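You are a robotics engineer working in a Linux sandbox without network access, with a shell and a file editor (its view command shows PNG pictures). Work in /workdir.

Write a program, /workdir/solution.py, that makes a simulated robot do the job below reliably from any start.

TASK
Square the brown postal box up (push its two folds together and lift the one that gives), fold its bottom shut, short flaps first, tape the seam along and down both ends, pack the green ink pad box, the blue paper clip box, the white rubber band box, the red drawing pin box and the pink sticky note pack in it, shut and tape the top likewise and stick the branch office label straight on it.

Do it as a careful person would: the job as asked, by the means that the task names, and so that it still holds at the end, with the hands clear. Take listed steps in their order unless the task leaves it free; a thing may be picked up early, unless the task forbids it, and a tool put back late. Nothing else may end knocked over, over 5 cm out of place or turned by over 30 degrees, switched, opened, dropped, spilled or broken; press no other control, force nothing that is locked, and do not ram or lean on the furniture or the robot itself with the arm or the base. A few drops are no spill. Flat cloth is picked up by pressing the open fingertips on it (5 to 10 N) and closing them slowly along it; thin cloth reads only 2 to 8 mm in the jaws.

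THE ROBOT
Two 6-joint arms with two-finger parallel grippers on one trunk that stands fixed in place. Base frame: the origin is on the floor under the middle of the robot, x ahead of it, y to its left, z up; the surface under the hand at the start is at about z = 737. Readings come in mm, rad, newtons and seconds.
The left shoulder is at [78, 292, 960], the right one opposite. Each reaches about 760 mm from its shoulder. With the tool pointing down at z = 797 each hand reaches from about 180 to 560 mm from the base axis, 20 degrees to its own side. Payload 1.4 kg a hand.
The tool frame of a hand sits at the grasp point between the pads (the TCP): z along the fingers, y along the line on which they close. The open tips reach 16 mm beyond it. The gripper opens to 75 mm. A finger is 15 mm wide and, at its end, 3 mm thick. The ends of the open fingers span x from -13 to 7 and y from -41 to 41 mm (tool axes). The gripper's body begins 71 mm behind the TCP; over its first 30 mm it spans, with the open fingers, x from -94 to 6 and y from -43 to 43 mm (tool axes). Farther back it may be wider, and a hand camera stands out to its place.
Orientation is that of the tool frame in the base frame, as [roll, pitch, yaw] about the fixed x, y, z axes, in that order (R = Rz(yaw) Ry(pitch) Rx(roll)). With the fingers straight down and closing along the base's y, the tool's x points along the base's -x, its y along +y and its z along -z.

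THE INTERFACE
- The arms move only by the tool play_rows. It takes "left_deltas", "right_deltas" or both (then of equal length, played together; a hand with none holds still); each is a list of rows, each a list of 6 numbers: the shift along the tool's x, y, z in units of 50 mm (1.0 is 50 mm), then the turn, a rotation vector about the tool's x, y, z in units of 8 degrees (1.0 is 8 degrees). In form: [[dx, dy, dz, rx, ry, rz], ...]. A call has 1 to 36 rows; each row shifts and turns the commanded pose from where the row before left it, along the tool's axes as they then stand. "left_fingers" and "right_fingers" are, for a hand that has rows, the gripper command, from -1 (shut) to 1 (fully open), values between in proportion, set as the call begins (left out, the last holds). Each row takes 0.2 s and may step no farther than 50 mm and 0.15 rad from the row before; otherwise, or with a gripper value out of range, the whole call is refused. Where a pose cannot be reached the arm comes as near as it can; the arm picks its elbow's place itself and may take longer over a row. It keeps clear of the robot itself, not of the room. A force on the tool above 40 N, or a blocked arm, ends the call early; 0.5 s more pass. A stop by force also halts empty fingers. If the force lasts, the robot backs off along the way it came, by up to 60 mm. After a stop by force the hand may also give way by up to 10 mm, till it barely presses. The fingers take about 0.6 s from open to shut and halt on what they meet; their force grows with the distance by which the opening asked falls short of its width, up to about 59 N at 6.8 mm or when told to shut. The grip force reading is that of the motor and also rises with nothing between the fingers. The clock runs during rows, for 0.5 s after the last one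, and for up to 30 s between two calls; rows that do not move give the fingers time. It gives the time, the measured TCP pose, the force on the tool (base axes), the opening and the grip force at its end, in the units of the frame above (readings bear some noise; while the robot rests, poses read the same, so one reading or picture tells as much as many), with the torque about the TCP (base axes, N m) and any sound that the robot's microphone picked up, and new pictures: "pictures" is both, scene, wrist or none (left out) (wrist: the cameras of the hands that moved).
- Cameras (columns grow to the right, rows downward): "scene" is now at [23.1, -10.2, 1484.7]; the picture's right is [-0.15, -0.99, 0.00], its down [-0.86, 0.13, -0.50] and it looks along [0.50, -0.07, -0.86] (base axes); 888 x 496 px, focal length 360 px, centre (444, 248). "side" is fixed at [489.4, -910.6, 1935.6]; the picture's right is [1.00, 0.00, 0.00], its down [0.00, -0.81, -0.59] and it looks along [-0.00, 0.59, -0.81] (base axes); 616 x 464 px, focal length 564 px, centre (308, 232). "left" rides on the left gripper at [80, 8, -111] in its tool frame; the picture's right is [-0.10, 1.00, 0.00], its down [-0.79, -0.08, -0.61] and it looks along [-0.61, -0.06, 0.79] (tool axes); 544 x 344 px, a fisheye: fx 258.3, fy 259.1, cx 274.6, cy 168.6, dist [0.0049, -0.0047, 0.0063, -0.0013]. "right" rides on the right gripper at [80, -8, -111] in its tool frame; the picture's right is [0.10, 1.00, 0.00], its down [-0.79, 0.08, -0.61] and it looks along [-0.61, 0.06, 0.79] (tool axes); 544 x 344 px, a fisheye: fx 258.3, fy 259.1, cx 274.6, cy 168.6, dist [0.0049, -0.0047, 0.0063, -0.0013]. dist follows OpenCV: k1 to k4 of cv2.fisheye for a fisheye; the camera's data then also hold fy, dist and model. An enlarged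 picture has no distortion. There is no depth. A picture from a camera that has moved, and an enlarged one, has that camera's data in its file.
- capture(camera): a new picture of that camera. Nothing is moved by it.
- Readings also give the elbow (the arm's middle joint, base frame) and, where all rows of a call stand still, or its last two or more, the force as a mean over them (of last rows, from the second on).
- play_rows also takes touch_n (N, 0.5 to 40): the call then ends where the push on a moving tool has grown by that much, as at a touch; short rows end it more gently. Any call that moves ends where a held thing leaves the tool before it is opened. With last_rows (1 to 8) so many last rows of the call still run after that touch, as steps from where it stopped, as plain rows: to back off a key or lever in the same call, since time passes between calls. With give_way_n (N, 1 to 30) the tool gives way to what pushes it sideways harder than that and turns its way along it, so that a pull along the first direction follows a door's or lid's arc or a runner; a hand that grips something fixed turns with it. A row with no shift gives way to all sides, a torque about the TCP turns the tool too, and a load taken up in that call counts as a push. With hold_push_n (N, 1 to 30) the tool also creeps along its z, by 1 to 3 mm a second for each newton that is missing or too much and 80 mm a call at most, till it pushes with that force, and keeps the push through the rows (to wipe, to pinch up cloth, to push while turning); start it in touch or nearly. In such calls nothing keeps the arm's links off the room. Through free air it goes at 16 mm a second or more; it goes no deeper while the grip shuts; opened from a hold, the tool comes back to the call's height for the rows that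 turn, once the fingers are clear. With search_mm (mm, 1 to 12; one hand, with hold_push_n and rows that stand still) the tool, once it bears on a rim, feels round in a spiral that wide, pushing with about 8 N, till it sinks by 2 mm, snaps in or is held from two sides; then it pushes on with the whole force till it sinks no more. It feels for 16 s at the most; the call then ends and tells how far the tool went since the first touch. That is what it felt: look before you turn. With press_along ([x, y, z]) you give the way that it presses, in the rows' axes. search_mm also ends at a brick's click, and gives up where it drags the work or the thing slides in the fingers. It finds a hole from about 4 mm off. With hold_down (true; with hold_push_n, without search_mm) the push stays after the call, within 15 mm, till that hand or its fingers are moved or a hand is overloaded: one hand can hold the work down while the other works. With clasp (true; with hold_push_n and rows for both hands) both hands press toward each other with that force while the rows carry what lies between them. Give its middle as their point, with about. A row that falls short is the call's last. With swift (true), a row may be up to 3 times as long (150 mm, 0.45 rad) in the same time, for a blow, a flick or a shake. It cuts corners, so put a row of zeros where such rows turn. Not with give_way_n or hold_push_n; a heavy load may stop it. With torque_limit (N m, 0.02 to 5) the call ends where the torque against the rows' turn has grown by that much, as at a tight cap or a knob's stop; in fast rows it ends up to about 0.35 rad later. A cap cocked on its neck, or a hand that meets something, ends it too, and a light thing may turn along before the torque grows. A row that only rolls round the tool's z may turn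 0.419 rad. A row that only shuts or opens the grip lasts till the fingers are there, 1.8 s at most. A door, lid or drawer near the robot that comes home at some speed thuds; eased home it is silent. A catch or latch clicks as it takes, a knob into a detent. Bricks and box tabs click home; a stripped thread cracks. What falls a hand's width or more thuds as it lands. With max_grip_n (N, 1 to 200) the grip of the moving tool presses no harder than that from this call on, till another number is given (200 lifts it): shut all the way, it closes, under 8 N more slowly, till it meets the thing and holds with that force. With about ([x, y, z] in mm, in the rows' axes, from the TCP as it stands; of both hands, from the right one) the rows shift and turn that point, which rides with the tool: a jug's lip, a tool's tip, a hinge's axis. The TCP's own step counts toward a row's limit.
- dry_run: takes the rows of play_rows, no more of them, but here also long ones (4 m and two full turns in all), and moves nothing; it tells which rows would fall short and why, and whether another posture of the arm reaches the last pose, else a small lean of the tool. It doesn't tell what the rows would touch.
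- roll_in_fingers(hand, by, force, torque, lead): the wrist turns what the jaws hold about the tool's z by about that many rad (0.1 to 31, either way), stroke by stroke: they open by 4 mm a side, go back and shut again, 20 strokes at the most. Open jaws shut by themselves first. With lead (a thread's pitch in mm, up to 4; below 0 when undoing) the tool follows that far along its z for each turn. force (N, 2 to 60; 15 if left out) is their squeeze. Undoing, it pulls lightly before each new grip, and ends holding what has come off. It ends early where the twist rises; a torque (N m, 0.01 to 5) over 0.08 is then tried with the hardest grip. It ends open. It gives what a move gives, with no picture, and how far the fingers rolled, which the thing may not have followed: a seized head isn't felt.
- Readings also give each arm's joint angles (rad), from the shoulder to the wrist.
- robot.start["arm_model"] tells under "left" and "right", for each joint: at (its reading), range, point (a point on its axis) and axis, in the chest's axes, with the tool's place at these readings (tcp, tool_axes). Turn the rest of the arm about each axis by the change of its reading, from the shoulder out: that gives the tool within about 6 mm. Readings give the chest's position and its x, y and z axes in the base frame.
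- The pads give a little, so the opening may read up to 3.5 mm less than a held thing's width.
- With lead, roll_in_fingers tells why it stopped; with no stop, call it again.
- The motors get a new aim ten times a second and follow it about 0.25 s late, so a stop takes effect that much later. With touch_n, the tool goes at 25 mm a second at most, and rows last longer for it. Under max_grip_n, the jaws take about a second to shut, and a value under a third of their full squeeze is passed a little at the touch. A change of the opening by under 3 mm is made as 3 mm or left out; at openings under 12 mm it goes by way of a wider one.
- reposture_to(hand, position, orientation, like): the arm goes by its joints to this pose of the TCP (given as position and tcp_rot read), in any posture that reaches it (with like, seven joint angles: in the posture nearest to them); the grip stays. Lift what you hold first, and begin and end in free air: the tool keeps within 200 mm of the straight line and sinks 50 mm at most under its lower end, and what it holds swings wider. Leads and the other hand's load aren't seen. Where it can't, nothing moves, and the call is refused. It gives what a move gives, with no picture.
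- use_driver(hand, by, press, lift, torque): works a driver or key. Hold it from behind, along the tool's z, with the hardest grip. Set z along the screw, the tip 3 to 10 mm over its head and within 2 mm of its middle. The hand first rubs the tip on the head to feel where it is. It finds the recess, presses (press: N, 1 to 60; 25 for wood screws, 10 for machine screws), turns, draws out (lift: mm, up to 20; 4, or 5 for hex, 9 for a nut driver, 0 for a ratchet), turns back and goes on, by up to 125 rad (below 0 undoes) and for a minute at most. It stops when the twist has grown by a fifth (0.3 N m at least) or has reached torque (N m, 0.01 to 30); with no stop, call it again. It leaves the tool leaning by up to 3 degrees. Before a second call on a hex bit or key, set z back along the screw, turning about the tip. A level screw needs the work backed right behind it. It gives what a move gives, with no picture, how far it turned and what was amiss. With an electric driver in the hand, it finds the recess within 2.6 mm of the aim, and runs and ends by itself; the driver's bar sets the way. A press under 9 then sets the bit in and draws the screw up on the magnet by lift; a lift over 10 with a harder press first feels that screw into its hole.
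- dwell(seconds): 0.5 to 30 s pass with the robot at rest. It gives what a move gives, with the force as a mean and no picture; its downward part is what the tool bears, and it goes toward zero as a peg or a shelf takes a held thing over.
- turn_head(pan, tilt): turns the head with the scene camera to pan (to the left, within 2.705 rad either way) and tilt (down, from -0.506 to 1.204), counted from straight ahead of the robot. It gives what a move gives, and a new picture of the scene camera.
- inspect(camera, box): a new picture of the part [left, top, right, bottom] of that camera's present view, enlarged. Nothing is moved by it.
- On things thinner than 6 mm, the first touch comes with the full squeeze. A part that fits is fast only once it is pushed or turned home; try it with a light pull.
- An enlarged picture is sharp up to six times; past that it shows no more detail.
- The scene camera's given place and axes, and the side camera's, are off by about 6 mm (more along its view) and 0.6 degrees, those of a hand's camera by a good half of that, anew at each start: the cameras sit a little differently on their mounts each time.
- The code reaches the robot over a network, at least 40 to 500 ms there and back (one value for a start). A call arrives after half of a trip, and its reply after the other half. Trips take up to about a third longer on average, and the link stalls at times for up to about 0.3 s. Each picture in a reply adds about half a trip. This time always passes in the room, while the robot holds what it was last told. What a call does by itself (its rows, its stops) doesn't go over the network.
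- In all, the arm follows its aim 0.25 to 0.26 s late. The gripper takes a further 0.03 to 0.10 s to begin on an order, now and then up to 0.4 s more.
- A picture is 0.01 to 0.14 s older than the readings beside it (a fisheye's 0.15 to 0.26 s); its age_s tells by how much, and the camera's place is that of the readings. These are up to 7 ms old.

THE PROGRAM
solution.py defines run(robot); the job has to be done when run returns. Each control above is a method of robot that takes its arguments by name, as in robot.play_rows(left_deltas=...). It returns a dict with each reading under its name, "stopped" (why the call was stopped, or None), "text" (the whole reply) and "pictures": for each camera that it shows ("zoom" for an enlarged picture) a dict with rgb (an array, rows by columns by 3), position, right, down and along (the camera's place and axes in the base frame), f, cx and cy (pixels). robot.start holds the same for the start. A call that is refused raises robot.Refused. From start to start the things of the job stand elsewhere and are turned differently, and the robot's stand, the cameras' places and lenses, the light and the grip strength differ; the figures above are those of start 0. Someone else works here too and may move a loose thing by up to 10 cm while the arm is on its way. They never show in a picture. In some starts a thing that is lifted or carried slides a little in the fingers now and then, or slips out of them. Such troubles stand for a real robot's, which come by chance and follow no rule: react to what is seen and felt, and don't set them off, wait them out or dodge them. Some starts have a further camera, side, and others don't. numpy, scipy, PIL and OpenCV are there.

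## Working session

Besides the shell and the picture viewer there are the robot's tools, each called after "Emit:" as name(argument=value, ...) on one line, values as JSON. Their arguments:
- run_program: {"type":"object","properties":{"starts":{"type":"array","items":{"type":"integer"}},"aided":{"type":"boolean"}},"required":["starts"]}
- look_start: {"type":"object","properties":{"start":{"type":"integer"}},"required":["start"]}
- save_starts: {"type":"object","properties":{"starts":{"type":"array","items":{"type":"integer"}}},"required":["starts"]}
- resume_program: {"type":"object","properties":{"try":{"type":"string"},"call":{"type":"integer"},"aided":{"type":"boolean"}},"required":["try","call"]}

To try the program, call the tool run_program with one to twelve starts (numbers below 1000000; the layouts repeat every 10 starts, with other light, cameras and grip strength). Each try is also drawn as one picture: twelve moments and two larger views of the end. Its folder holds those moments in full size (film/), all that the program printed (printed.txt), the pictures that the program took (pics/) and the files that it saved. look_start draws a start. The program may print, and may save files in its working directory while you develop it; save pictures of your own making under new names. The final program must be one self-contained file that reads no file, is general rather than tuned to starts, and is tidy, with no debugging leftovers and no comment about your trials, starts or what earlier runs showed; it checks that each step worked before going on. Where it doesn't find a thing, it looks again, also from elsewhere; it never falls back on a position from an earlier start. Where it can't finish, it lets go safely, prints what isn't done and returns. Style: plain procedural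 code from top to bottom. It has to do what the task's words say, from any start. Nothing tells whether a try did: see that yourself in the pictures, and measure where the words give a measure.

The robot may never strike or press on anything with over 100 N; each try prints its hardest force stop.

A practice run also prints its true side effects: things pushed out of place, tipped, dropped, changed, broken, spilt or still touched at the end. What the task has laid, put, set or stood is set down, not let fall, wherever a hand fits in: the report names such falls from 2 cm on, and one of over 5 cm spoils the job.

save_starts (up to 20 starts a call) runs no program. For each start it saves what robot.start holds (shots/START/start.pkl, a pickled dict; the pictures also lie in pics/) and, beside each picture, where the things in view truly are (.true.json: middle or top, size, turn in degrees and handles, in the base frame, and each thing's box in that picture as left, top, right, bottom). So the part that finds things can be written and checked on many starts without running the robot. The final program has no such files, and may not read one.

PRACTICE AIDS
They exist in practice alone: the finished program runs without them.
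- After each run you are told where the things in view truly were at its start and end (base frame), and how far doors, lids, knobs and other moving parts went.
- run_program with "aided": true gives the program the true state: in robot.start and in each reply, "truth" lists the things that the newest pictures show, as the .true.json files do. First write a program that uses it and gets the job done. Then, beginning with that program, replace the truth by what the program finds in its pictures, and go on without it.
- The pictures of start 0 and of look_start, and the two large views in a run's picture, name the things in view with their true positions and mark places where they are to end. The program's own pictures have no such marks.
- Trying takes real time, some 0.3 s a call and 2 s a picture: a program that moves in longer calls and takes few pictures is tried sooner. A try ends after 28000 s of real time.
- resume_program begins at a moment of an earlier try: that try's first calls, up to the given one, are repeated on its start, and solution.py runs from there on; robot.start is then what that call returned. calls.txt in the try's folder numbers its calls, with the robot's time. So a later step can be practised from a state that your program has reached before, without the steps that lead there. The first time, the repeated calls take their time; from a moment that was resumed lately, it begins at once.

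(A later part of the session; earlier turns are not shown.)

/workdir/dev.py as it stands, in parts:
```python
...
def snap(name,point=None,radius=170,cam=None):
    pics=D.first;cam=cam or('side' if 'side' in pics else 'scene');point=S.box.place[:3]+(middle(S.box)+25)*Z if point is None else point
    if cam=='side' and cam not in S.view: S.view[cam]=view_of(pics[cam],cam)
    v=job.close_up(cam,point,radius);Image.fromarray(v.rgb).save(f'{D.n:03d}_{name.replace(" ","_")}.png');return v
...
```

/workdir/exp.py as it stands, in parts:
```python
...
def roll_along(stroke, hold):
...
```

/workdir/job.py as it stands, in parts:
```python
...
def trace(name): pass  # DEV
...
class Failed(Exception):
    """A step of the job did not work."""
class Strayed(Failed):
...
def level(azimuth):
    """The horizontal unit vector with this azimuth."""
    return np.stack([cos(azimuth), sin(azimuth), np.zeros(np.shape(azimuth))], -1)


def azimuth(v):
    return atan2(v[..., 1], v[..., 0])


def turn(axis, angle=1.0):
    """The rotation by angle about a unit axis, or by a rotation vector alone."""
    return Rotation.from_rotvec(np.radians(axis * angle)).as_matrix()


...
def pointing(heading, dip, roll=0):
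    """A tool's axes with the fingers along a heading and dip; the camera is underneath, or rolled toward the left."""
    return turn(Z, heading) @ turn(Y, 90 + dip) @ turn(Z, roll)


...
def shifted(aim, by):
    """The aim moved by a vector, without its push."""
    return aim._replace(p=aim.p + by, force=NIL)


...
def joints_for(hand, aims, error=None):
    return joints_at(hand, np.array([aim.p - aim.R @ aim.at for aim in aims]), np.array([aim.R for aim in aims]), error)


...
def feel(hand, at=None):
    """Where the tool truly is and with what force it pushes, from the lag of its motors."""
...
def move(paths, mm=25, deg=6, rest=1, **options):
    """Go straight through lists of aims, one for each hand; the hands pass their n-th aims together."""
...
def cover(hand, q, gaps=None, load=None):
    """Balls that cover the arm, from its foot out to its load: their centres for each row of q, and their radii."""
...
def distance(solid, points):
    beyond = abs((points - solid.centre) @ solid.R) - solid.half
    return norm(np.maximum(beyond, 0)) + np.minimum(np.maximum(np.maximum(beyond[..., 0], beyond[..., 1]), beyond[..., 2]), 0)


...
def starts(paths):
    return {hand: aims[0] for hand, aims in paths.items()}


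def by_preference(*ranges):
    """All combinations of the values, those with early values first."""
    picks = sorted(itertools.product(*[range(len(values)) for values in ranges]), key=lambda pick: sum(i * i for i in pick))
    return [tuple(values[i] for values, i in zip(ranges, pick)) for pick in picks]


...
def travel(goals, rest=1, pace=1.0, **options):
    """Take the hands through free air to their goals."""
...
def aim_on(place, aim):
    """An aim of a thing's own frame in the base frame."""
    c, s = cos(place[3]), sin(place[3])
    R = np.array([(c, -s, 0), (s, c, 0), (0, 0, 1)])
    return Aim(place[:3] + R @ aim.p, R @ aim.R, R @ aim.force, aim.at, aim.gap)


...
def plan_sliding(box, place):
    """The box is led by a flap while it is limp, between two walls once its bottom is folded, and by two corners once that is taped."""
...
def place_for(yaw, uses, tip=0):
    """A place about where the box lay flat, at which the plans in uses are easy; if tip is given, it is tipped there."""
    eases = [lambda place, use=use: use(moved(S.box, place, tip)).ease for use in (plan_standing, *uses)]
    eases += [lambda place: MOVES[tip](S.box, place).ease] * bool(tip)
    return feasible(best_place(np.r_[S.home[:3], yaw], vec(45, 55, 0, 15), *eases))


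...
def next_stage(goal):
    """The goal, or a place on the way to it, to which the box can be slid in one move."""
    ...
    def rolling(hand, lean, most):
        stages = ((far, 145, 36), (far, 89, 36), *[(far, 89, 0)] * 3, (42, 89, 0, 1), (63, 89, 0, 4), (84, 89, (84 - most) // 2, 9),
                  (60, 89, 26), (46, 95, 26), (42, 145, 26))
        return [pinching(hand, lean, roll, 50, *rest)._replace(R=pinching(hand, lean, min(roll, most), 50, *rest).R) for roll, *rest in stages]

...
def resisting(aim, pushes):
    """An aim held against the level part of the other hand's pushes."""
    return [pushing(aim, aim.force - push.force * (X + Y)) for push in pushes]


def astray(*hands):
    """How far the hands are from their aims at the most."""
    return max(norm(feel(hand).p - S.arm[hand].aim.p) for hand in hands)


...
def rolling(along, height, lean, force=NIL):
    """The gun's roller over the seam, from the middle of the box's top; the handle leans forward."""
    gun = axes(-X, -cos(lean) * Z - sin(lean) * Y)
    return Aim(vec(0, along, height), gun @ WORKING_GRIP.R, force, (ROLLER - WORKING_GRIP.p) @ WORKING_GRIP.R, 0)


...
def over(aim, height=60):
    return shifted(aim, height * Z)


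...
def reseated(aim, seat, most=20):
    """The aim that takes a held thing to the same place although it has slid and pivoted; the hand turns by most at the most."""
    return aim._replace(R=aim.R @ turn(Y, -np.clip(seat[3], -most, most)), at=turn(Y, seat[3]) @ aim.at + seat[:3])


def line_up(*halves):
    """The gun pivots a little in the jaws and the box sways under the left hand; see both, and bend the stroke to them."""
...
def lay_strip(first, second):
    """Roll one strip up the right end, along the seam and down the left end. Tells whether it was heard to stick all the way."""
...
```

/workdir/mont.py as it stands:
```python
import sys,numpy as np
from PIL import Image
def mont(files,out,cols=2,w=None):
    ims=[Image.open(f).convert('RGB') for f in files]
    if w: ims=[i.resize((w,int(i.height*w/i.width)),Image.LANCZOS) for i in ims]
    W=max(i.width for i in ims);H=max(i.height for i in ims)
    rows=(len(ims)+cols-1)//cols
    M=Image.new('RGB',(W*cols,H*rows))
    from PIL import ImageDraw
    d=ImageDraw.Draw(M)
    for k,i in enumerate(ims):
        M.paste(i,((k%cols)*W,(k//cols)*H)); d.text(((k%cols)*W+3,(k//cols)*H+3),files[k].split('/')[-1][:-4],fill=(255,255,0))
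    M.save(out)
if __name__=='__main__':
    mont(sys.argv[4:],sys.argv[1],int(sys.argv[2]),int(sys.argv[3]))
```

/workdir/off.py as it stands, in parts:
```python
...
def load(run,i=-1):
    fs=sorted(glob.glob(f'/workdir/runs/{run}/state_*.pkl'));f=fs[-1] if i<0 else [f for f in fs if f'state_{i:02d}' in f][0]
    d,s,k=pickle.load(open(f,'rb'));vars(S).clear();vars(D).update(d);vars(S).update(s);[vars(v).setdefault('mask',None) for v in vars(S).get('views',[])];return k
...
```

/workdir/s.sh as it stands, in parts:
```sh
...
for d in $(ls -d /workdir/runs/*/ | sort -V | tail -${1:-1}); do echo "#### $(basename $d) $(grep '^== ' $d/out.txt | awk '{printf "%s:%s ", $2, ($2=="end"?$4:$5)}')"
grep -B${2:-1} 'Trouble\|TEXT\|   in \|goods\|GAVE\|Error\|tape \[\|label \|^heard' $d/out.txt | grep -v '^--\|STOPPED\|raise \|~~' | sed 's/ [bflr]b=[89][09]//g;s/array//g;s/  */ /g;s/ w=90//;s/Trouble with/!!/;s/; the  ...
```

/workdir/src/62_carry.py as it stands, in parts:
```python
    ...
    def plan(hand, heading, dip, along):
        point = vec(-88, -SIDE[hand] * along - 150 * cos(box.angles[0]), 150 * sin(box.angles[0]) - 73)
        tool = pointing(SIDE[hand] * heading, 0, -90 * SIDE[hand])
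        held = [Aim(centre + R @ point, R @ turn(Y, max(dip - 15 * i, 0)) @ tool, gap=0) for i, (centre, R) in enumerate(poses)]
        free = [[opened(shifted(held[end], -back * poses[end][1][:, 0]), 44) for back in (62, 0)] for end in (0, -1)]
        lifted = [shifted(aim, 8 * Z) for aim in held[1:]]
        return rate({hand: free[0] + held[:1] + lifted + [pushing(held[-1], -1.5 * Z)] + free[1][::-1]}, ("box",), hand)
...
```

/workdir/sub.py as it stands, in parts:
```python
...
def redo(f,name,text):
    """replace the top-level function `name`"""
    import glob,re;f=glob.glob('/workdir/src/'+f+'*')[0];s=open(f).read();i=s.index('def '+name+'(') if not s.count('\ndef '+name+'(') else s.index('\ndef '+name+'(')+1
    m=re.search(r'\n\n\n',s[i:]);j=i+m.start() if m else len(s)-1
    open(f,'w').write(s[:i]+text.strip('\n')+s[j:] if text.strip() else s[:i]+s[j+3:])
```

View /workdir/v/a.png

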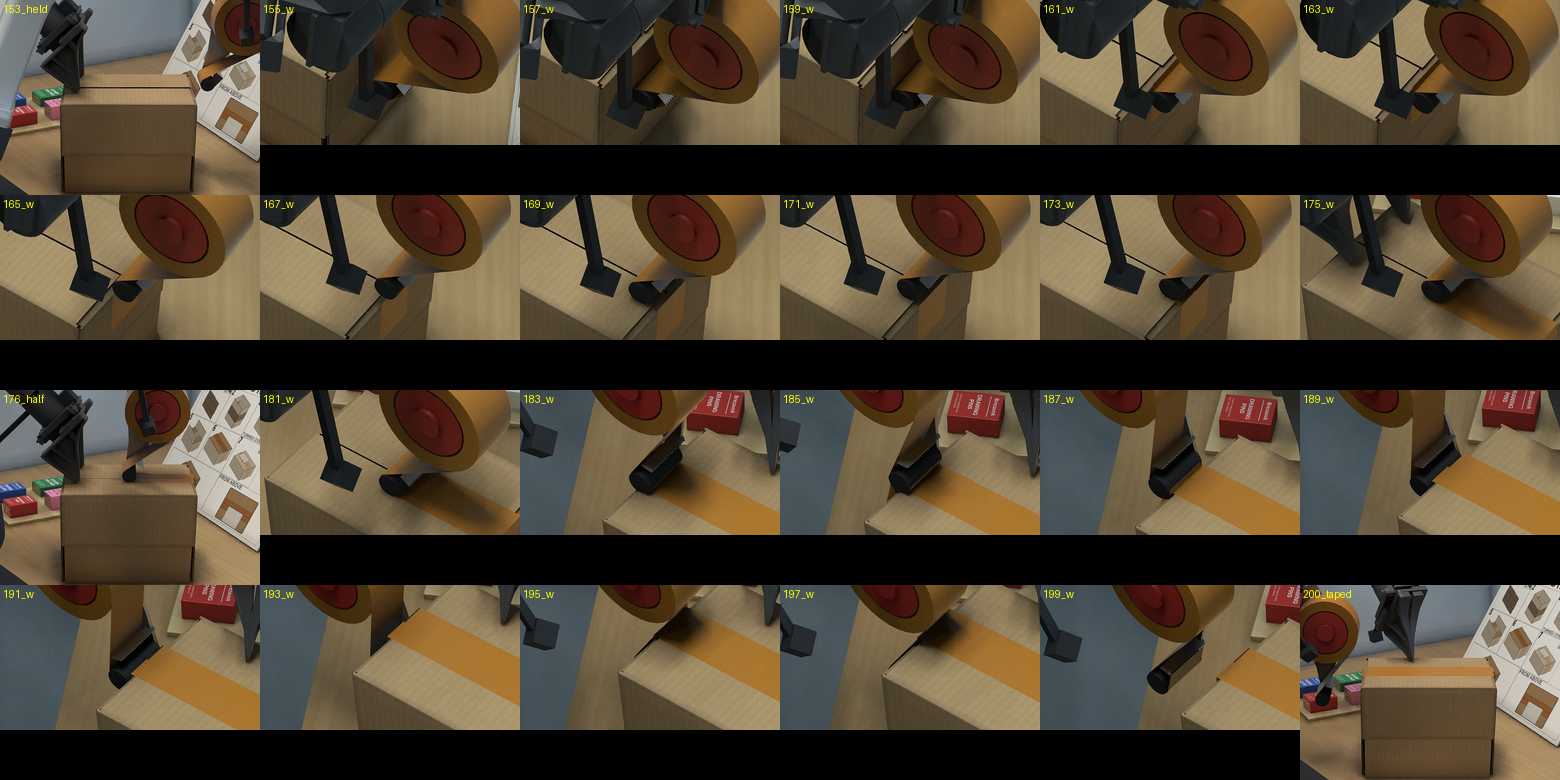

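```bash
cd /workdir && ls runs/099_start19/pics | tail -8; python3 mont.py v/a.png 3 560 runs/099_start19/173_w.png runs/099_start19/175_w.png runs/099_start19/200_taped.png $(ls runs/099_start19/pics/*.png | tail -3)
```

```text
247_right.json
247_right.png
248_zoom.json
248_zoom.png
249_left.json
249_left.png
249_right.json
249_right.png
```

View /workdir/v/a.png

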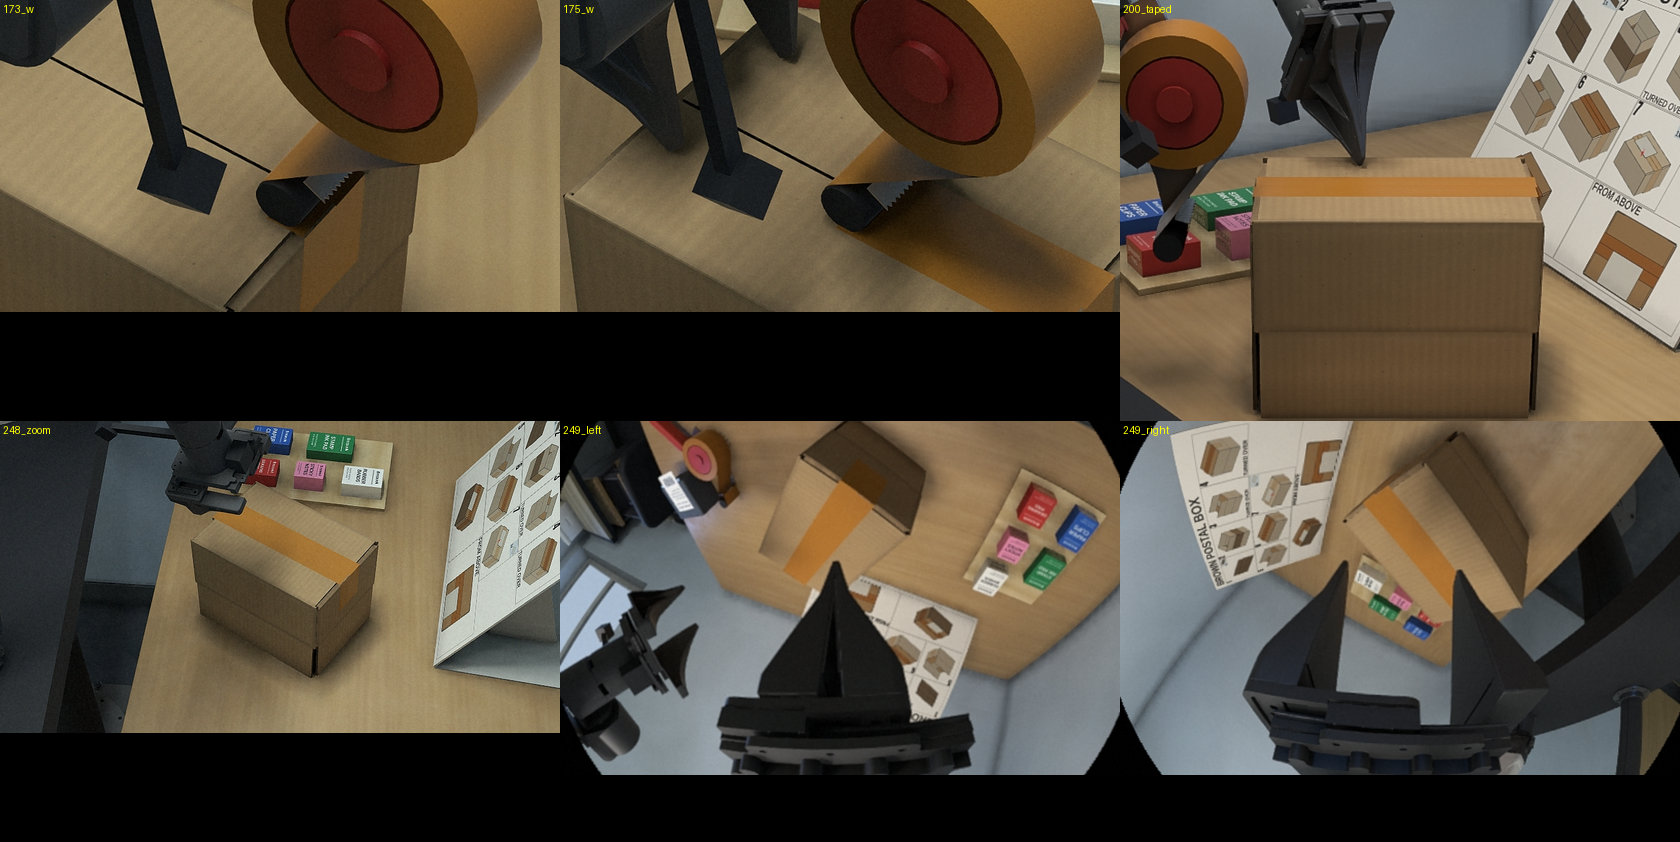

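```bash
cd /workdir
./ed <<'EOF'
sub('70','''PRESS, TAB = 4.5, 60
FIRST_END = [rolling(-142, -TAB, 0), rolling(-126, -TAB, 0), rolling(-125.5, -TAB, 0, PRESS * Y), rolling(-125.5, -8, 5, PRESS * Y)]
FIRST_HALF = [rolling(-126, -6, 5), rolling(-123, 10, 8), rolling(-108, 14, 10), rolling(-106, 12, 10, -6 * Z), rolling(10, 12, 5, -6 * Z)]
SECOND_HALF = [FIRST_HALF[-1], rolling(106, 12, 30, -6 * Z)]
SECOND_END = [rolling(108, 14, 40), rolling(123, 10, 52), rolling(127, -6, 55), rolling(125.5, -8, 55, -PRESS * Y), rolling(125.5, -TAB, 55, -PRESS * Y)]
CUTTING = [rolling(130, -TAB, 30, -PRESS * Y), rolling(135, -TAB, 30), rolling(180, 25 - TAB, 25)]
''','''ON_END, ON_TOP, TAB = 4.5 * Y, Y - 6 * Z, 55
# The stroke in two halves of three legs each; the soft wrist gets round the corners only without pressing.
FIRST_HALF = [[rolling(-142, -TAB, 0), rolling(-126, -TAB, 0), rolling(-125.5, -TAB, 0, ON_END), rolling(-125.5, -4, 5, ON_END)],
              [rolling(-126, -2, 5), rolling(-124, 16, 8), rolling(-114, 24, 10), rolling(-98, 20, 10), rolling(-96, 12, 10), rolling(-94, 12, 10, ON_TOP)],
              [rolling(10, 12, 5, ON_TOP)]]
SECOND_HALF = [[rolling(10, 12, 5, ON_TOP), rolling(101, 12, 30, ON_TOP * Z)],
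               [rolling(103, 16, 40), rolling(124, 12, 52), rolling(129, -10, 55), rolling(125.5, -12, 55, -ON_END), rolling(125.5, -TAB, 55, -ON_END)],
               [rolling(130, -TAB, 30, -ON_END), rolling(135, -TAB, 30), rolling(180, 25 - TAB, 25)]]
''')
sub('70','''    first = plan(FIRST_END + FIRST_HALF, (Aim(vec(0, 78, 4), pointing(heading, dip), -21 * Z, TIP, 75)
                                          for heading, dip in by_preference((-95, -110, -80), (45, 35, 55))))
    second = plan(SECOND_HALF + SECOND_END + CUTTING, (Aim(vec(60, along, 4), pointing(heading, dip), -18 * Z, TIP, 0)
                                                       for along, heading, dip in by_preference((20, -20), (-150, -130, -170, -115), (35, 45, 25))))
    return Plan(min(first.ease, second.ease), {}, (first.paths, second.paths))''','''    first = plan(sum(FIRST_HALF, []), (Aim(vec(0, 78, 4), pointing(heading, dip), -21 * Z, TIP, 75)
                                       for heading, dip in by_preference((-95, -110, -80), (45, 35, 55))))
    second = plan(sum(SECOND_HALF, []), (Aim(vec(60, along, 4), pointing(heading, dip), -18 * Z, TIP, 0)
                                         for along, heading, dip in by_preference((20, -20), (-150, -130, -170, -115), (35, 45, 25))))
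    return Plan(min(first.ease, second.ease), {}, (starts(first.paths), starts(second.paths)))''')
sub('70','def line_up(*halves):','def line_up():')
sub('70','''    sway = np.r_[place[:3] - turn(Z, place[3] - expected[3]) @ expected[:3], place[3] - expected[3]]
''','')
sub('70','''    return [[aim_on(sway, reseated(aim, values[4:] * (quality > 0.15), 6)) for aim in half["right"]] for half in halves]''',
'''    top, seat = place + vec(0, 0, 2 * 47.3, 0), values[4:] * (quality > 0.15)
    return [[[aim_on(top, reseated(aim, seat, 6)) for aim in leg] for leg in half] for half in (FIRST_HALF, SECOND_HALF)]''')
redo('70','roll_along','''def roll_along(leg, hold):
    """Lead the roller through these aims against the left hand's hold; returns what was heard."""
    S.heard = ""
    move({"right": leg, "left": resisting(hold, leg)}, mm=7, deg=4)
    print("   leg", ((feel("right").p - leg[-1].p) @ turn(Z, S.box.place[3])).round(), S.heard.replace("rip", "r").replace(", ", ""), end="")  # DEV
    if astray("right") > 24:
        raise Failed("the tape gun's roller has left its way")
    return S.heard
''')
redo('70','lay_strip','''def lay_strip(first, second):
    """Roll one strip up the right end, along the seam and down the left end. Tells whether it was heard to stick all the way."""
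    hold, brace = first["left"], second["left"]
    travel({"right": over(first["right"], 70), "left": over(hold, 70)}, pace=0.7)
    midway = level(S.box.place[3]) * 38 * (sin(S.box.angles[1]) - sin(S.box.angles[2]))  # between the flaps' edges
    move({"left": [shifted(hold, midway + rise * Z) for rise in (60, 30)] + [hold]}, mm=8)
    first_half, second_half = line_up()
    trace("held")  # DEV
    sounds = [roll_along(leg, hold) for leg in first_half]
    trace("half")  # DEV
    move({"left": [over(hold, 0), over(hold, 40)]})
    travel({"left": over(brace, 30)}, rest=0)
    move({"left": [over(brace, 0), brace]}, mm=10)
    sounds += [roll_along(leg, brace) for leg in second_half]
    trace("taped")  # DEV
    move({"left": [over(brace, 0), over(brace, 40)]})
    first_end, *seam, second_end, _ = sounds
    return first_end.endswith("rip") and "snap" not in "".join(seam) and second_end.startswith("rip")
''')
EOF
cat src/62_carry.py
```

```text
# ---------------------------------------------------------------- turning and tipping the box between both hands

def middle(box):
    """The height of the walls' middle over the table."""
    return 78.5 if box.lying else 47.3 if box.lower_flaps else 121.5


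def limp(box):
    """Whether the box is still a mere tube, which shears."""
    return not box.lower_flaps and box.angles[2] < 20


def moved(box, place, tip=0):
    """The box as it will be at another place, tipped away from the robot by 0, 90 or 180 degrees."""
    box = SimpleNamespace(**{**vars(box), "place": place})
    if tip and not box.lying:
        box.lower_flaps, box.angles = 90, 90 * WALLS
    box.lying ^= tip == 90
    return box


def within_table(points):
    """How far points lie within what is known of the table."""
    return min(cv2.pointPolygonTest(S.table_top, (float(x), float(y)), True) for x, y, _ in points)


LATTICE = np.mgrid[-1:1:5j, -1:1:7j, -1:1:5j].reshape(3, -1).T


def box_room(box, poses):
    """The room that the box has at these poses of its middle, the last of them on the table."""
    low, high = extent(box)
    body = (low + high) / 2 + LATTICE * (high - low) / 2 - middle(box) * Z
    swept = np.array([centre + body @ R.T for centre, R in poses])
    return min(room_round(swept, ("box",), 5).min(), within_table(swept[-1, [0, 4, 30, 34, -35, -31, -5, -1]]) + 45)


def sweep(box, place, tip):
    """The box's poses on its way to a place, and the room that it has on this way."""
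    end, poses = moved(box, place, tip), []
    for share in np.linspace(0, 1, 7):
        x, y, _, yaw = box.place + (place - box.place) * share
        height = middle(box) * cos(tip * share) + middle(end) * sin(tip * share)
        poses.append((vec(x, y, S.table + height), turn(Z, yaw) @ turn(Y, tip * share)))
    return poses, box_room(box, poses[1:]) + max(5, 8 - box_room(box, poses[:1]))


def plan_raising(box, place):
    """One hand pinches the upper flap of the lying box and stands it on its far end, or leads the standing box by this flap."""
    poses, room = sweep(box, place, 90 * box.lying)
    poses = poses if box.lying else [(centre, R @ turn(Y, 90)) for centre, R in poses]

    def plan(hand, heading, dip, along):
        point = vec(-88, -SIDE[hand] * along - 150 * cos(box.angles[0]), 150 * sin(box.angles[0]) - 73)
        tool = pointing(SIDE[hand] * heading, 0, -90 * SIDE[hand])
        held = [Aim(centre + R @ point, R @ turn(Y, max(dip - 15 * i, 0)) @ tool, gap=0) for i, (centre, R) in enumerate(poses)]
        free = [[opened(shifted(held[end], -back * poses[end][1][:, 0]), 44) for back in (62, 0)] for end in (0, -1)]
        lifted = [shifted(aim, 8 * Z) for aim in held[1:]]
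        return rate({hand: free[0] + held[:1] + lifted + [pushing(held[-1], -1.5 * Z)] + free[1][::-1]}, ("box",), hand)
    styles = by_preference((25, 40, 10, 52), (0, 10, 20), (0, 40), HANDS[::-1])
    plan = easiest(plan(style[-1], *style[:-1]) for style in styles if room > -4)
    return plan._replace(ease=min(plan.ease, room))


def wall_tools(hand, grips, swinging):
    """The ways in which a hand can set its shut fingertips on a wall.

    They grip the card only if they stand nearly square to it, and let it swing only if they touch it with a corner.
    """
    inward, rolls = SIDE[hand] * Y, range(-30, 151, 15)
    slants = range(25, 76, 10) if not grips else (17,) if swinging else (8, 17)
    spins = vec(-35, -15, 15, 35, 145, 165, 195, 215) if grips and swinging else np.arange(0, 360, 30)
    tools = np.array([axes(cos(slant) * inward + sin(slant) * (cos(roll) * X - sin(roll) * Z), inward) for slant in slants for roll in rolls])
    tools = (tools[:, None] @ turn(Z, spins[:, None])).reshape(-1, 3, 3)
    balls, radii = (HAND_BALLS[:, :3] - TIP) @ tools.transpose(0, 2, 1), HAND_BALLS[:, 3]
    return tools[((balls @ inward + radii < 0) | (balls @ Z - radii > 85) & (not swinging)).all(1)]


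def corner_tools(hand, spin):
    """The ways in which a hand can set its open fingers astride the corner of the upright box that lies spin off its y axis."""
    inward, leans = SIDE[hand] * Y, (-0.05, 0.15, 0.35, 0.6, 0.9, 1.3, 1.8)
    pointings = [unit(a * (inward + X) + b * (inward - X) - Z) for a in leans for b in leans]
    tools = np.array([axes(z, np.cross(across, z)) for z in pointings for across in (X, -X)])
    balls = np.vstack([HAND_BALLS] + [(FINGER_BALLS[3:] + vec(0, 22, 0, 0)) * vec(1, side, 1, 1) for side in (1, -1)])
    centres = ((balls[:, :3] - TIP) @ tools.transpose(0, 2, 1) - 118 * inward + 75 * Z) @ turn(Z, spin).T
    return tools[(distance(Solid(NIL, np.eye(3), vec(78.5, 113.5, 160)), centres) - balls[:, 3]).min(1) > -6]


# Of two hands on opposite walls, one has to grip; the other merely pushes.
SLIDING_TOOLS, SWINGING_TOOLS = [[{hand: wall_tools(hand, hand == gripping, swinging) for hand in HANDS} for gripping in HANDS]
                                 for swinging in (False, True)]
CORNER_TOOLS = {spin: {hand: corner_tools(hand, spin) for hand in HANDS} for spin in (-33, 33)}


def plan_clasp(stations, room, tools, spin, width, force=10, opening=0):
    """Both hands squeeze the box between them, along its y axis turned by spin, and take the point midway through the stations."""
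    stations = np.array(stations[:1] * 2 + stations + stations[-1:] * 2)
    turns, free = turn(Z, stations[:, 3:] + spin), np.pad(np.zeros(len(stations) - 4), 2, "linear_ramp", end_values=2)[:, None]
    plan = Plan(min(room, 12), {})
    for hand in sorted(HANDS, key=lambda hand: len(tools[hand])):
        inwards, R, best = turns @ (SIDE[hand] * Y), turns @ tools[hand][:, None], Plan(-np.inf, {})
        points = stations[:, :3] - inwards * (width / 2 + 1.5) - (free > 1) * (16 * inwards + (14 + opening) * R[..., 2])
        corners = vec(0, 0, 15) + vec(8, 3, 0) * np.tanh(8 * SIDE[hand] * tools[hand][:, 1])
        margins = joints_at(hand, points - dot(R, corners[:, None, None]), R)[1].min(1)
        for i in np.argsort(-margins)[:40]:
            if min(margins[i], plan.ease) <= max(best.ease, -8):
                break
            aims = [Aim(*pose, corners[i], opening) for pose in zip(points[i], R[i], force * inwards * (free == 0))]
            best = easiest((best, rate({hand: aims}, ("box",))), np.inf)
        plan = Plan(min(plan.ease, best.ease), {**plan.paths, **best.paths})
        if plan.ease < -8:
            break
    return plan


def plan_sliding(box, place):
    """The box is led by a flap while it is limp, between two walls once its bottom is folded, and by two corners once that is taped."""
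    if limp(box):
        return plan_raising(box, place)
    poses, room = sweep(box, place, 0)
    stations = [np.r_[centre + (28 if box.lower_flaps else 12) * Z, azimuth(R[:, 0])] for centre, R in poses]
    if box.lower_flaps or box.angles[1] == 90:
        return easiest(plan_clasp(stations, room, tools, spin, 230, 7, 44) for spin, tools in CORNER_TOOLS.items())
    stations[-1][3] += np.clip(place[3] - box.place[3], -2, 2)  # it lags as it is turned
    return easiest(plan_clasp(stations, room, tools, *way) for way in ((0, 227), (-90, 157)) for tools in SLIDING_TOOLS)


def plan_overturning(box, place):
    """Lifted off its middle by shut fingertips, the box swings past its side. It is then rolled over its bottom edge."""
    arc = [vec(-95, 0, 180)] + [vec(130 * sin(angle) - 78.5, 0, 130 * cos(angle)) for angle in (-8, 8, 22, 35, 48, 60)]
    stations = [np.r_[spot_on(box.place, vec(-35, 0, middle(box) - 22)), box.place[3]]] + [np.r_[spot_on(place, point), place[3]] for point in arc]
    room = sweep(box, place, 0)[1]
    return easiest(plan_clasp(stations, room, tools, 0, 227) for tools in SWINGING_TOOLS)


MOVES = {0: plan_sliding, 90: plan_raising, 180: plan_overturning}


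def best_place(near, sway, *eases, tries=500):
    """A place about as far as sway from near, at which the least of these measures of ease is high enough, or highest."""
    random, leaders, eases = np.random.default_rng(0), [Plan(-np.inf, {}, near)] * 4, list(eases)
    for attempt in range(tries):
        refining = attempt > tries / 5 and attempt % 2
        centre = leaders[random.integers(4)].choice if refining else near
        place, least = centre + sway * random.normal(size=4) * random.choice((0.1, 0.3) if refining else (1, 1.8)) * min(1, attempt / 40), np.inf
        rival = next((i for i, leader in enumerate(leaders) if (abs(leader.choice - place) <= sway).all()), -1)
        for ease in eases:
            least = min(least, ease(place))
            if least <= leaders[rival].ease:
                break
        else:
            leaders[rival] = Plan(least, {}, place)
            leaders.sort(key=lambda leader: -leader.ease)
        if leaders[0].ease >= 10 - 5 * attempt / tries:
            break
    return leaders[0]


def place_for(yaw, uses, tip=0):
    """A place about where the box lay flat, at which the plans in uses are easy; if tip is given, it is tipped there."""
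    eases = [lambda place, use=use: use(moved(S.box, place, tip)).ease for use in (plan_standing, *uses)]
    eases += [lambda place: MOVES[tip](S.box, place).ease] * bool(tip)
    return feasible(best_place(np.r_[S.home[:3], yaw], vec(45, 55, 0, 15), *eases))


def plan_standing(box):
    return Plan(box_room(box, [(box.place[:3] + middle(box) * Z, turn(Z, box.place[3]))]), {})


def next_stage(goal):
    """The goal, or a place on the way to it, to which the box can be slid in one move."""
    here = S.box.place
    places = [here + (goal - here) * share for share in (1, 0.55, 0.35)]
    stage = easiest((Plan(plan_sliding(S.box, place).ease, {}, place) for place in places), enough=4)
    if stage.ease < 2:
        legs = [lambda place: plan_sliding(S.box, place).ease, lambda place: plan_sliding(moved(S.box, place), goal).ease]
        stage = easiest((stage, best_place((here + goal) / 2, vec(30, 30, 0, 10), *legs, tries=60)))
    return feasible(stage).choice


def bring_box(yaw, *uses, enough=5):
    """Slide the box, in stages if need be, to a place where the plans in uses are easy; yaw is about how it has to stand."""
    goal = None
    for _ in range(6):
        ease = min(use(S.box).ease for use in uses)
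        if ease < enough:
            goal = goal or place_for(yaw, uses)
        if ease >= enough or ease >= min(goal.ease - 3, 3):
            feasible(Plan(ease, {}))  # DEV
            return
        carry(next_stage(goal.choice))
    raise Failed("the box did not get to where it can be worked on")


def carry(place, tip=0):
    """Take the box to a place, tipping it on the way, and see how it has come to stand."""
    paths = approach(lambda: MOVES[tip](S.box, place), 12 * WALLS * limp(S.box))
    start, stances = S.box.place, [moved(S.box, place, angle) for angle in range(0, tip + 1, 90)]
    (carry_clasped if len(paths) == 2 else carry_pinched)(paths)
    note_box(**vars(stances[-1]))
    look_at_box(12 * WALLS * limp(S.box), others=stances[:-1])
    if not tip and norm(S.box.place - place) > max(15, 0.7 * norm(start - place)):
        raise Failed("the box did not come along")


def carry_clasped(paths):
    width = norm(paths["left"][1].p - paths["right"][1].p) - 2
    for first, end, rest in ((1, 3, 1), (3, 4, 4), (4, 7, 0), (7, -2, 2)):
        move(part(paths, first, end), mm=9, deg=4, rest=rest)
        print("   span %.1f" % (span() - width), end="")  # DEV
        if not -16 < span() - width < 16 + paths["left"][0].gap / 3:
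            break
    trace("carried")  # DEV
    holds = {hand: S.arm[hand].aim for hand in HANDS}
    move({hand: [shifted(aim, NIL), shifted(aim, -16 * unit(aim.force) - (14 + aim.gap) * aim.R[:, 2])] for hand, aim in holds.items()}, mm=12)


def carry_pinched(paths):
    hand, = paths
    move(part(paths, 1, 2), mm=15)
    fingers(hand, 0, rows=5, max_grip_n=25)
    gripped = 1 < gap(hand) < 9
    if gripped:
        move(part(paths, 3, -2), mm=14, deg=5)
    trace("raised")  # DEV
    fingers(hand, 44)
    move({hand: [paths[hand][-1 if gripped else 0]]})
```

```bash
cd /workdir && sed -n '/== 9/,/== 10/p' runs/098_start10/out.txt | cut -c1-170 | sed 's/ [bflr]b=[89][09]//g;s/  */ /g'; echo; sed -n '/== 7/,$p' runs/098_start15/out.txt | cut -c1-230| sed 's/ [bflr]b=[89][09]//g;s/  */ /g' | head -12; grep -h carried runs/098_*/out.txt | sed 's/ [bflr][bt]=-\?[0-9]*//g;s/  */ /g;s/span//g' | cut -c1-130
```

```text
 tape [0 0 1] 1.0 1.3 tape [0 1 0] 1.0 1.5== 9 overturn call 171 t 456.5
 box [431 -81 57 90 90 90 90 90] moved [0 0 0] q 0.25 173 true [-5.4 2.3 0.9] yaw-0.2 w=89
 box [432 -81 57 90 90 90 90 90] moved [0 0 0] q 0.23 175 true [-5.7 2.7 0.9] yaw-0.6 w=89
 span 7.2 span 2.1 span 1.3 span 3.5180 carried [-8.3 -6.5 4.5] yaw-37.3 TILT2 w=89 | l[-5 2 -8]F[-2 -6 3] r[ 9 -2 5]F[ 1 8 -1] 
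 box [435 -88 18 90 90 90 90 90] moved [ 5 -1 0] q 0.26 183 true [-4.6 -1.3 0.9] yaw-0.2 w=89
 box [435 -88 18 90 90 90 90 90] moved [0 1 0] q 0.24 185 true [-5.1 -1.7 0.9] yaw-0.4 w=89
 span -0.3 span -1.7 span -1.0 span 0.1190 carried [60.6 12.9 0.7] yaw-0.8 w=89 ft=-6 | l[-10 -7 33]F[ 4 -9 -7] r[ 2 0 12]F[-2 12 -4] 
 box [492 -53 17 90 90 90 90 90] moved [59 18 1] q 0.29 OTHER 193 true [-4.5 -2.3 0.9] yaw-0.2 w=89
Trouble with turning the box over: the box still stands bottom up.
193 in overturn
194 trouble [-4.5 -2.4 1. ] yaw-0.2 w=89 | 
 ease 4
 box [493 -54 17 90 90 90 90 90] moved [ 0 -1 0] q 0.25 198 true [-4.6 -1.3 0.9] yaw-0.2 w=89
 box [492 -53 17 90 90 90 90 90] moved [-1 1 0] q 0.24 200 true [-4.3 -2.4 0.9] yaw-0.2 w=89
 span 0.2 span -1.7 span -1.3 span 0.3205 carried [-11.6 -61.9 0.7] yaw+9.1 w=89 ft=-4 | l[ -7 -11 33]F[ 6 -10 -5] r[11 0 17]F[-4 10 -4] 
 box [ 503 -112 26 90 90 90 90 90] moved [62 24 2] q 0.28 OTHER 208 true [-4.7 -1.2 0.9] yaw-0.4 w=89
Trouble with turning the box over: the box still stands bottom up.
208 in overturn
209 trouble [-4.7 -1.1 1. ] yaw-0.4 w=89 | 
 box [ 503 -112 26 90 90 90 90 90] moved [0 0 0] q 0.23 213 true [-4.8 -1.6 0.9] yaw-0.4 w=89
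 box [ 503 -112 26 90 90 90 90 90] moved [0 0 0] q 0.23 215 true [-5. -1.4 0.9] yaw-0.5 w=89
 span -0.2 span -2.1 span 0.6 span 0.9220 carried [-59.6 37.3 -73.3] yaw-14.7 w=89 | l[-5 -9 25]F[ 4 -9 -3] r[ 4 -4 2]F[-2 11 -1] 
 box [439 -99 12 90 0 0 0 0] moved [10 1 -3] q 0.26 223 true [-6.5 -2.2 1. ] yaw-0.4 w=89
== 10 set_for_packing call 222 t 599.0

== 7 turn_for_taping call 133 t 355.6
 ease 4
 ease 4
135 TEXT ["right hand out of reach, approached as far as the arm can: row 25 (row 25: the arm would meet the robot's body; short by 9.0 mm and 0.035 rad)"]
137 TEXT ["right hand out of reach, approached as far as the arm can: row 5 (row 5: the arm would meet the robot's body; short by 19.0 mm and 0.052 rad)"]
139 TEXT ["right hand out of reach, approached as far as the arm can: row 1 (row 1: the arm would meet the robot's body; short by 21.0 mm and 0.052 rad)"]
Trouble with turning the box for taping its bottom: an arm did not follow its aim.
140 in turn_for_taping bring_box carry approach look_from travel play
141 trouble [7.4 3.2 0.4] yaw+0.0 w=87 bb=39 fb=52 lb=88 rb=88 | 
143 TEXT ["right hand out of reach, approached as far as the arm can: row 1 (row 1: the arm would meet the robot's body; short by 8.0 mm and 0.017 rad)"]
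Trouble with letting go: an arm did not follow its aim.
 ease 4
  -0.4  -1.8  -1.4  -0.9118 carried [ 20.7 -48.4 5.6] yaw+53.4 TILT2 w=89 | l[-3 -7 6]F[ 8 -4 0] r[ 0 2 -3]F[-9 5 2] 
  7.2  2.1  1.3  3.5180 carried [-8.3 -6.5 4.5] yaw-37.3 TILT2 w=89 | l[-5 2 -8]F[-2 -6 3] r[ 9 -2 5]F[ 1 8 -1] 
  -0.3  -1.7  -1.0  0.1190 carried [60.6 12.9 0.7] yaw-0.8 w=89 | l[-10 -7 33]F[ 4 -9 -7] r[ 2 0 12]F[-2 12 -4] 
  0.2  -1.7  -1.3  0.3205 carried [-11.6 -61.9 0.7] yaw+9.1 w=89 | l[ -7 -11 33]F[ 6 -10 -5] r[11 0 17]F[-4 10 -4] 
  -0.2  -2.1  0.6  0.9220 carried [-59.6 37.3 -73.3] yaw-14.7 w=89 | l[-5 -9 25]F[ 4 -9 -3] r[ 4 -4 2]F[-2 11 -1] 
  12.7  12.0  10.4  10.5230 carried [-40.7 69.8 1. ] yaw-16.9 w=89 | l[ 2 5 -6]F[ 2 -6 2] r[ 3 -4 -3]F[-3 8 -1] 
  15.6  12.8  12.0  11.8353 carried [ 28. -13.6 1. ] yaw+3.9 w=89 | l[-2 3 -7]F[ 3 -6 2] r[ 5 -4 -2]F[-4 6 2] 
  8.3  4.5  4.5  6.0423 carried [6.6 7.4 1. ] yaw+23.9 w=89 | l[0 0 0]F[ 1 -9 -2] r[ 4 -4 -5]F[-1 5 5] 
  6.0  5.0  6.0  6.3433 carried [4.2 8.5 1.1] yaw+24.4 w=89 | l[-4 0 -4]F[ 4 -9 -2] r[ 8 -2 2]F[-3 7 0] 
  -1.6  -2.2  -1.4  -0.9188 carried [45.8 29.6 1.6] yaw+28.1 w=90 | l[ 1 -4 -5]F[ 5 -3 0] r[ 0 -1 -1]F[-7 7 1] 
  -0.4  -3.2  -4.0  -4.4198 carried [51.9 -9. 9.8] yaw+31.5 TILT7 w=90 | l[-10 -6 -15]F[-3 -8 1] r[21 -4 18]F[ 1 9 -2] 
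  -0.7  -0.9  -1.8  -1.8208 carried [4.1 4. 1.6] yaw-7.0 w=90 | l[ 0 -3 -8]F[-6 -6 4] r[-2 2 -3]F[ 6 11 -1] 
  -0.6  -0.4  -1.5  -3.4281 carried [ -87.9 -277.1 2.6] yaw+7.7 w=89 | l[-5 -6 -3]F[-3 -9 -2] r[ 6 -4 4]F[3 9 0] 
  -1.6  -4.7  -5.4  -4.2134 carried [21.8 -6. 3.6] yaw+25.9 TILT2 w=88 | l[-5 -3 -3]F[ 6 -8 1] r[1 9 7]F[-6 7 0] 
  -1.3  -3.3  -4.2  0.8145 carried [ 21.8 -33.5 21.4] yaw+69.3 TILT29 w=88 | l[-45 -19 -25]F[ 2 -7 2] r[37 10 63]F[-6 2 -2] 
  -0.4  -2.2  -2.3  -1.6190 carried [ 42.9 -30.9 3.5] yaw+30.9 w=89 | l[-8 -8 4]F[ 9 -6 1] r[3 9 3]F[-9 3 2] 
  -0.6  -1.0  -1.1  -2.1200 carried [ 16. -43.7 1.2] yaw+18.9 w=89 | l[ 2 -1 4]F[ -3 -10 -2] r[-4 6 5]F[ 2 6 -1] 
  1.3  0.2  1.9  0.9119 carried [46. 2.6 0.6] yaw+61.9 w=88 | l[-3 -5 -1]F[ 8 -6 0] r[0 1 1]F[-8 6 2] 
  5.2  0.6  2.2  1.7182 carried [-16.4 -3.5 3.8] yaw-31.9 TILT2 w=88 | l[-7 0 -6]F[-2 -5 2] r[ 1 -1 6]F[ 7 10 -3] 
  2.6  2.1  1.0  1.5192 carried [ 58.7 2.4 -43.3] yaw+2.5 w=88 | l[-7 -6 29]F[ 4 -9 -6] r[ 9 0 20]F[-2 12 -5] 
  14.2  12.7  12.9  12.8212 carried [-8.7 82.3 -0.3] yaw-12.8 w=88 | l[ 2 2 -2]F[-5 -5 1] r[-5 -6 -3]F[ 8 10 -4] 
  13.9  11.2  11.0  12.2377 carried [46.1 -9.8 -0.3] yaw+22.1 w=88 | l[-5 5 -3]F[ 1 -11 -3] r[ 0 -6 -3]F[1 7 2] 
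  9.9  7.3  8.3  8.8387 carried [-54.5 -45. -0.3] yaw+26.2 w=88 | l[-10 1 -7]F[ 4 -10 -3] r[ 2 -3 0]F[-1 7 2] 
  1.1  -0.3  0.3  -0.1120 carried [ 42.4 -45.6 8.6] yaw+49.8 TILT3 w=88 | l[-1 -7 10]F[ 8 -5 -1] r[ 1 0 -5]F[-8 6 2] 
```

```bash
cd /workdir && cat off.py | head -30; grep -n "def room_beside" -A6 src/*.py | cut -c1-200; grep -n "def solids_of" -A5 src/*.py | cut -c1-200; grep -h "robot's body" runs/0[5-9]*/out.txt | wc -l;  grep -l "robot's body" runs/0*/out.txt; grep -n "^13[4-9]" runs/098_start15/calls.txt | cut -c1-330
```

```text
"""offline helpers"""
import sys,glob,os;sys.path.insert(0,'/workdir')
from dev import *
import dev,job
def load(run,i=-1):
    fs=sorted(glob.glob(f'/workdir/runs/{run}/state_*.pkl'));f=fs[-1] if i<0 else [f for f in fs if f'state_{i:02d}' in f][0]
    d,s,k=pickle.load(open(f,'rb'));vars(S).clear();vars(D).update(d);vars(S).update(s);[vars(v).setdefault('mask',None) for v in vars(S).get('views',[])];return k
def sheet(ims,cols,name='a',w=None):
    ims=[cv2.resize(i,(w,int(i.shape[0]*w/i.shape[1])),interpolation=cv2.INTER_AREA) if w else i for i in ims]
    H=max(i.shape[0] for i in ims);W=max(i.shape[1] for i in ims);M=np.zeros((H*-(-len(ims)//cols),W*cols,3),np.uint8)
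    for k,i in enumerate(ims): M[k//cols*H:k//cols*H+i.shape[0],k%cols*W:k%cols*W+i.shape[1]]=i if i.ndim==3 else i[...,None]
    Image.fromarray(M).save(f'/workdir/v/{name}.png')
def patch_views():
    V=S.views
    for i,v in enumerate(V):
        if hasattr(v,'covers'): continue
        k=(i if v.camera!='scene' else 10)//2*2;v.covers=[cover(h,V[k+j].q[None]) for j,h in enumerate(HANDS)]
        if v.camera!='scene': v.meant=posture(v.camera,v.q)
def draw(v,shape,values,im=None,col=(0,255,255),crop=0):
    im=v.rgb.copy() if im is None else im;F=placed(shape(values[None,4:]),values[None])[0]
    P=F.reshape(-1,1,3)+(np.roll(F,1,1)-F).reshape(-1,1,3)*np.linspace(0,1,12)[:,None];u=project(v,P)[~hidden(v,P,F)]
    for p in u.round().astype(int): cv2.circle(im,tuple(map(int,p)),0 if v.bend is not None else 1,col,-1)
    if crop:
        c=(u.max(0)+u.min(0))/2;s=crop/(np.ptp(u,axis=0).max()*1.25+10);im=cv2.warpAffine(im,np.c_[np.eye(2)*s,crop/2-c*s],(crop,crop))
    return im
src/75_pack.py:24:def room_beside(solid, paths):
src/75_pack.py-25-    """The least room between a solid and an empty hand and its arm on their path."""
src/75_pack.py-26-    (hand, aims), = paths.items()
src/75_pack.py-27-    centres, radii = cover(hand, joints_for(hand, aims)[0], [aim.gap for aim in aims], NOTHING)
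src/75_pack.py-28-    return (distance(solid, centres) - radii)[:, 4:].min()
src/75_pack.py-29-
src/75_pack.py-30-
src/55_things.py:87:def solids_of(blocks, place):
src/55_things.py-88-    return [Solid(spot_on(place, vec(x, y, (bottom + top) / 2)), turn(Z, place[3]), vec(length, width, top - bottom) / 2)
src/55_things.py-89-            for x, y, length, width, bottom, top in blocks]
src/55_things.py-90-
src/55_things.py-91-
src/55_things.py-92-def note(thing, place):
22
runs/037_start0/out.txt
runs/077_start0/out.txt
runs/078_start0/out.txt
runs/079_start0/out.txt
runs/098_start15/out.txt
134:134 356.0 s inspect
135:135 365.1 s play_rows
136:136 366.2 s reposture_to
137:137 368.1 s play_rows
138:138 369.1 s reposture_to
139:139 370.2 s play_rows
```

```bash
cd /workdir && cat > t.py <<'EOF'
from off import *
import json
load('098_start15',7)
for f in sorted(glob.glob('runs/098_start15/pics/*right.json'))[-2:]: print(f,{k:v for k,v in json.load(open(f)).items() if k in('position',)})
g=place_for(azimuth(S.home)+55,(plan_taping,));p=next_stage(g.choice);pl=plan_sliding(S.box,p)
print(S.box.place,p,pl.ease)
a=pl.paths['right'];q=joints_for('right',a)[0];c,r=cover('right',q,[0])
for s in S.solids['robot']:
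    d=(distance(s,c)-r)[:,4:];print(d.min(1).round(),d.argmin(1)+4)
print(q[0],a[0].p,a[0].R.round(2)*100);print(np.c_[c[0],r][4:23].round().astype(int).tolist())
EOF
python3 t.py; ls runs/098_start15/film | head -20;  python3 mont.py v/a.png 2 620 $(ls runs/098_start15/film/*.png | tail -2)
```

```text
runs/098_start15/pics/215_right.json {'position': [138.9, 84.3, 872.1]}
runs/098_start15/pics/217_right.json {'position': [140.0, 85.1, 873.9]}
[392.7  51.9 733.8  10.7] [414.2 113.  733.7  84.2] 8.980595246300055
[  9.  24.  24.  29.  36.  51.  66.  93. 149. 149. 149.] [15 22 22 17 17 17 11 11 17 17 17]
[ 20.  40.  40.  59.  89. 125. 151. 174. 189. 189. 196.] [10  9  9 11 11 11  6  5  4  4  4]
[ 80.5  28.8 134.8 -37.7 150.3 -42.2] [285.5  30.4 871.2] [[ 18. -33.  93.]
 [-95.  19.  25.]
 [-26. -92. -28.]]
[[66, -220, 1076, 48], [71, -189, 1134, 48], [76, -158, 1192, 48], [80, -133, 1148, 40], [85, -108, 1105, 40], [89, -82, 1061, 40], [94, -57, 1018, 40], [98, -32, 974, 40], [104, -3, 953, 36], [109, 27, 931, 36], [195, 17, 921, 27], [181, 25, 882, 27], [185, 70, 935, 27], [171, 78, 896, 27], [150, 38, 919, 34], [156, -14, 906, 15], [161, -41, 899, 15], [166, -65, 892, 15], [173, -88, 884, 24]]
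00_0s.png
01_20s.png
02_51s.png
03_94s.png
04_116s.png
05_146s.png
06_177s.png
07_232s.png
08_275s.png
09_322s.png
10_405s.png
11_467s.png
```

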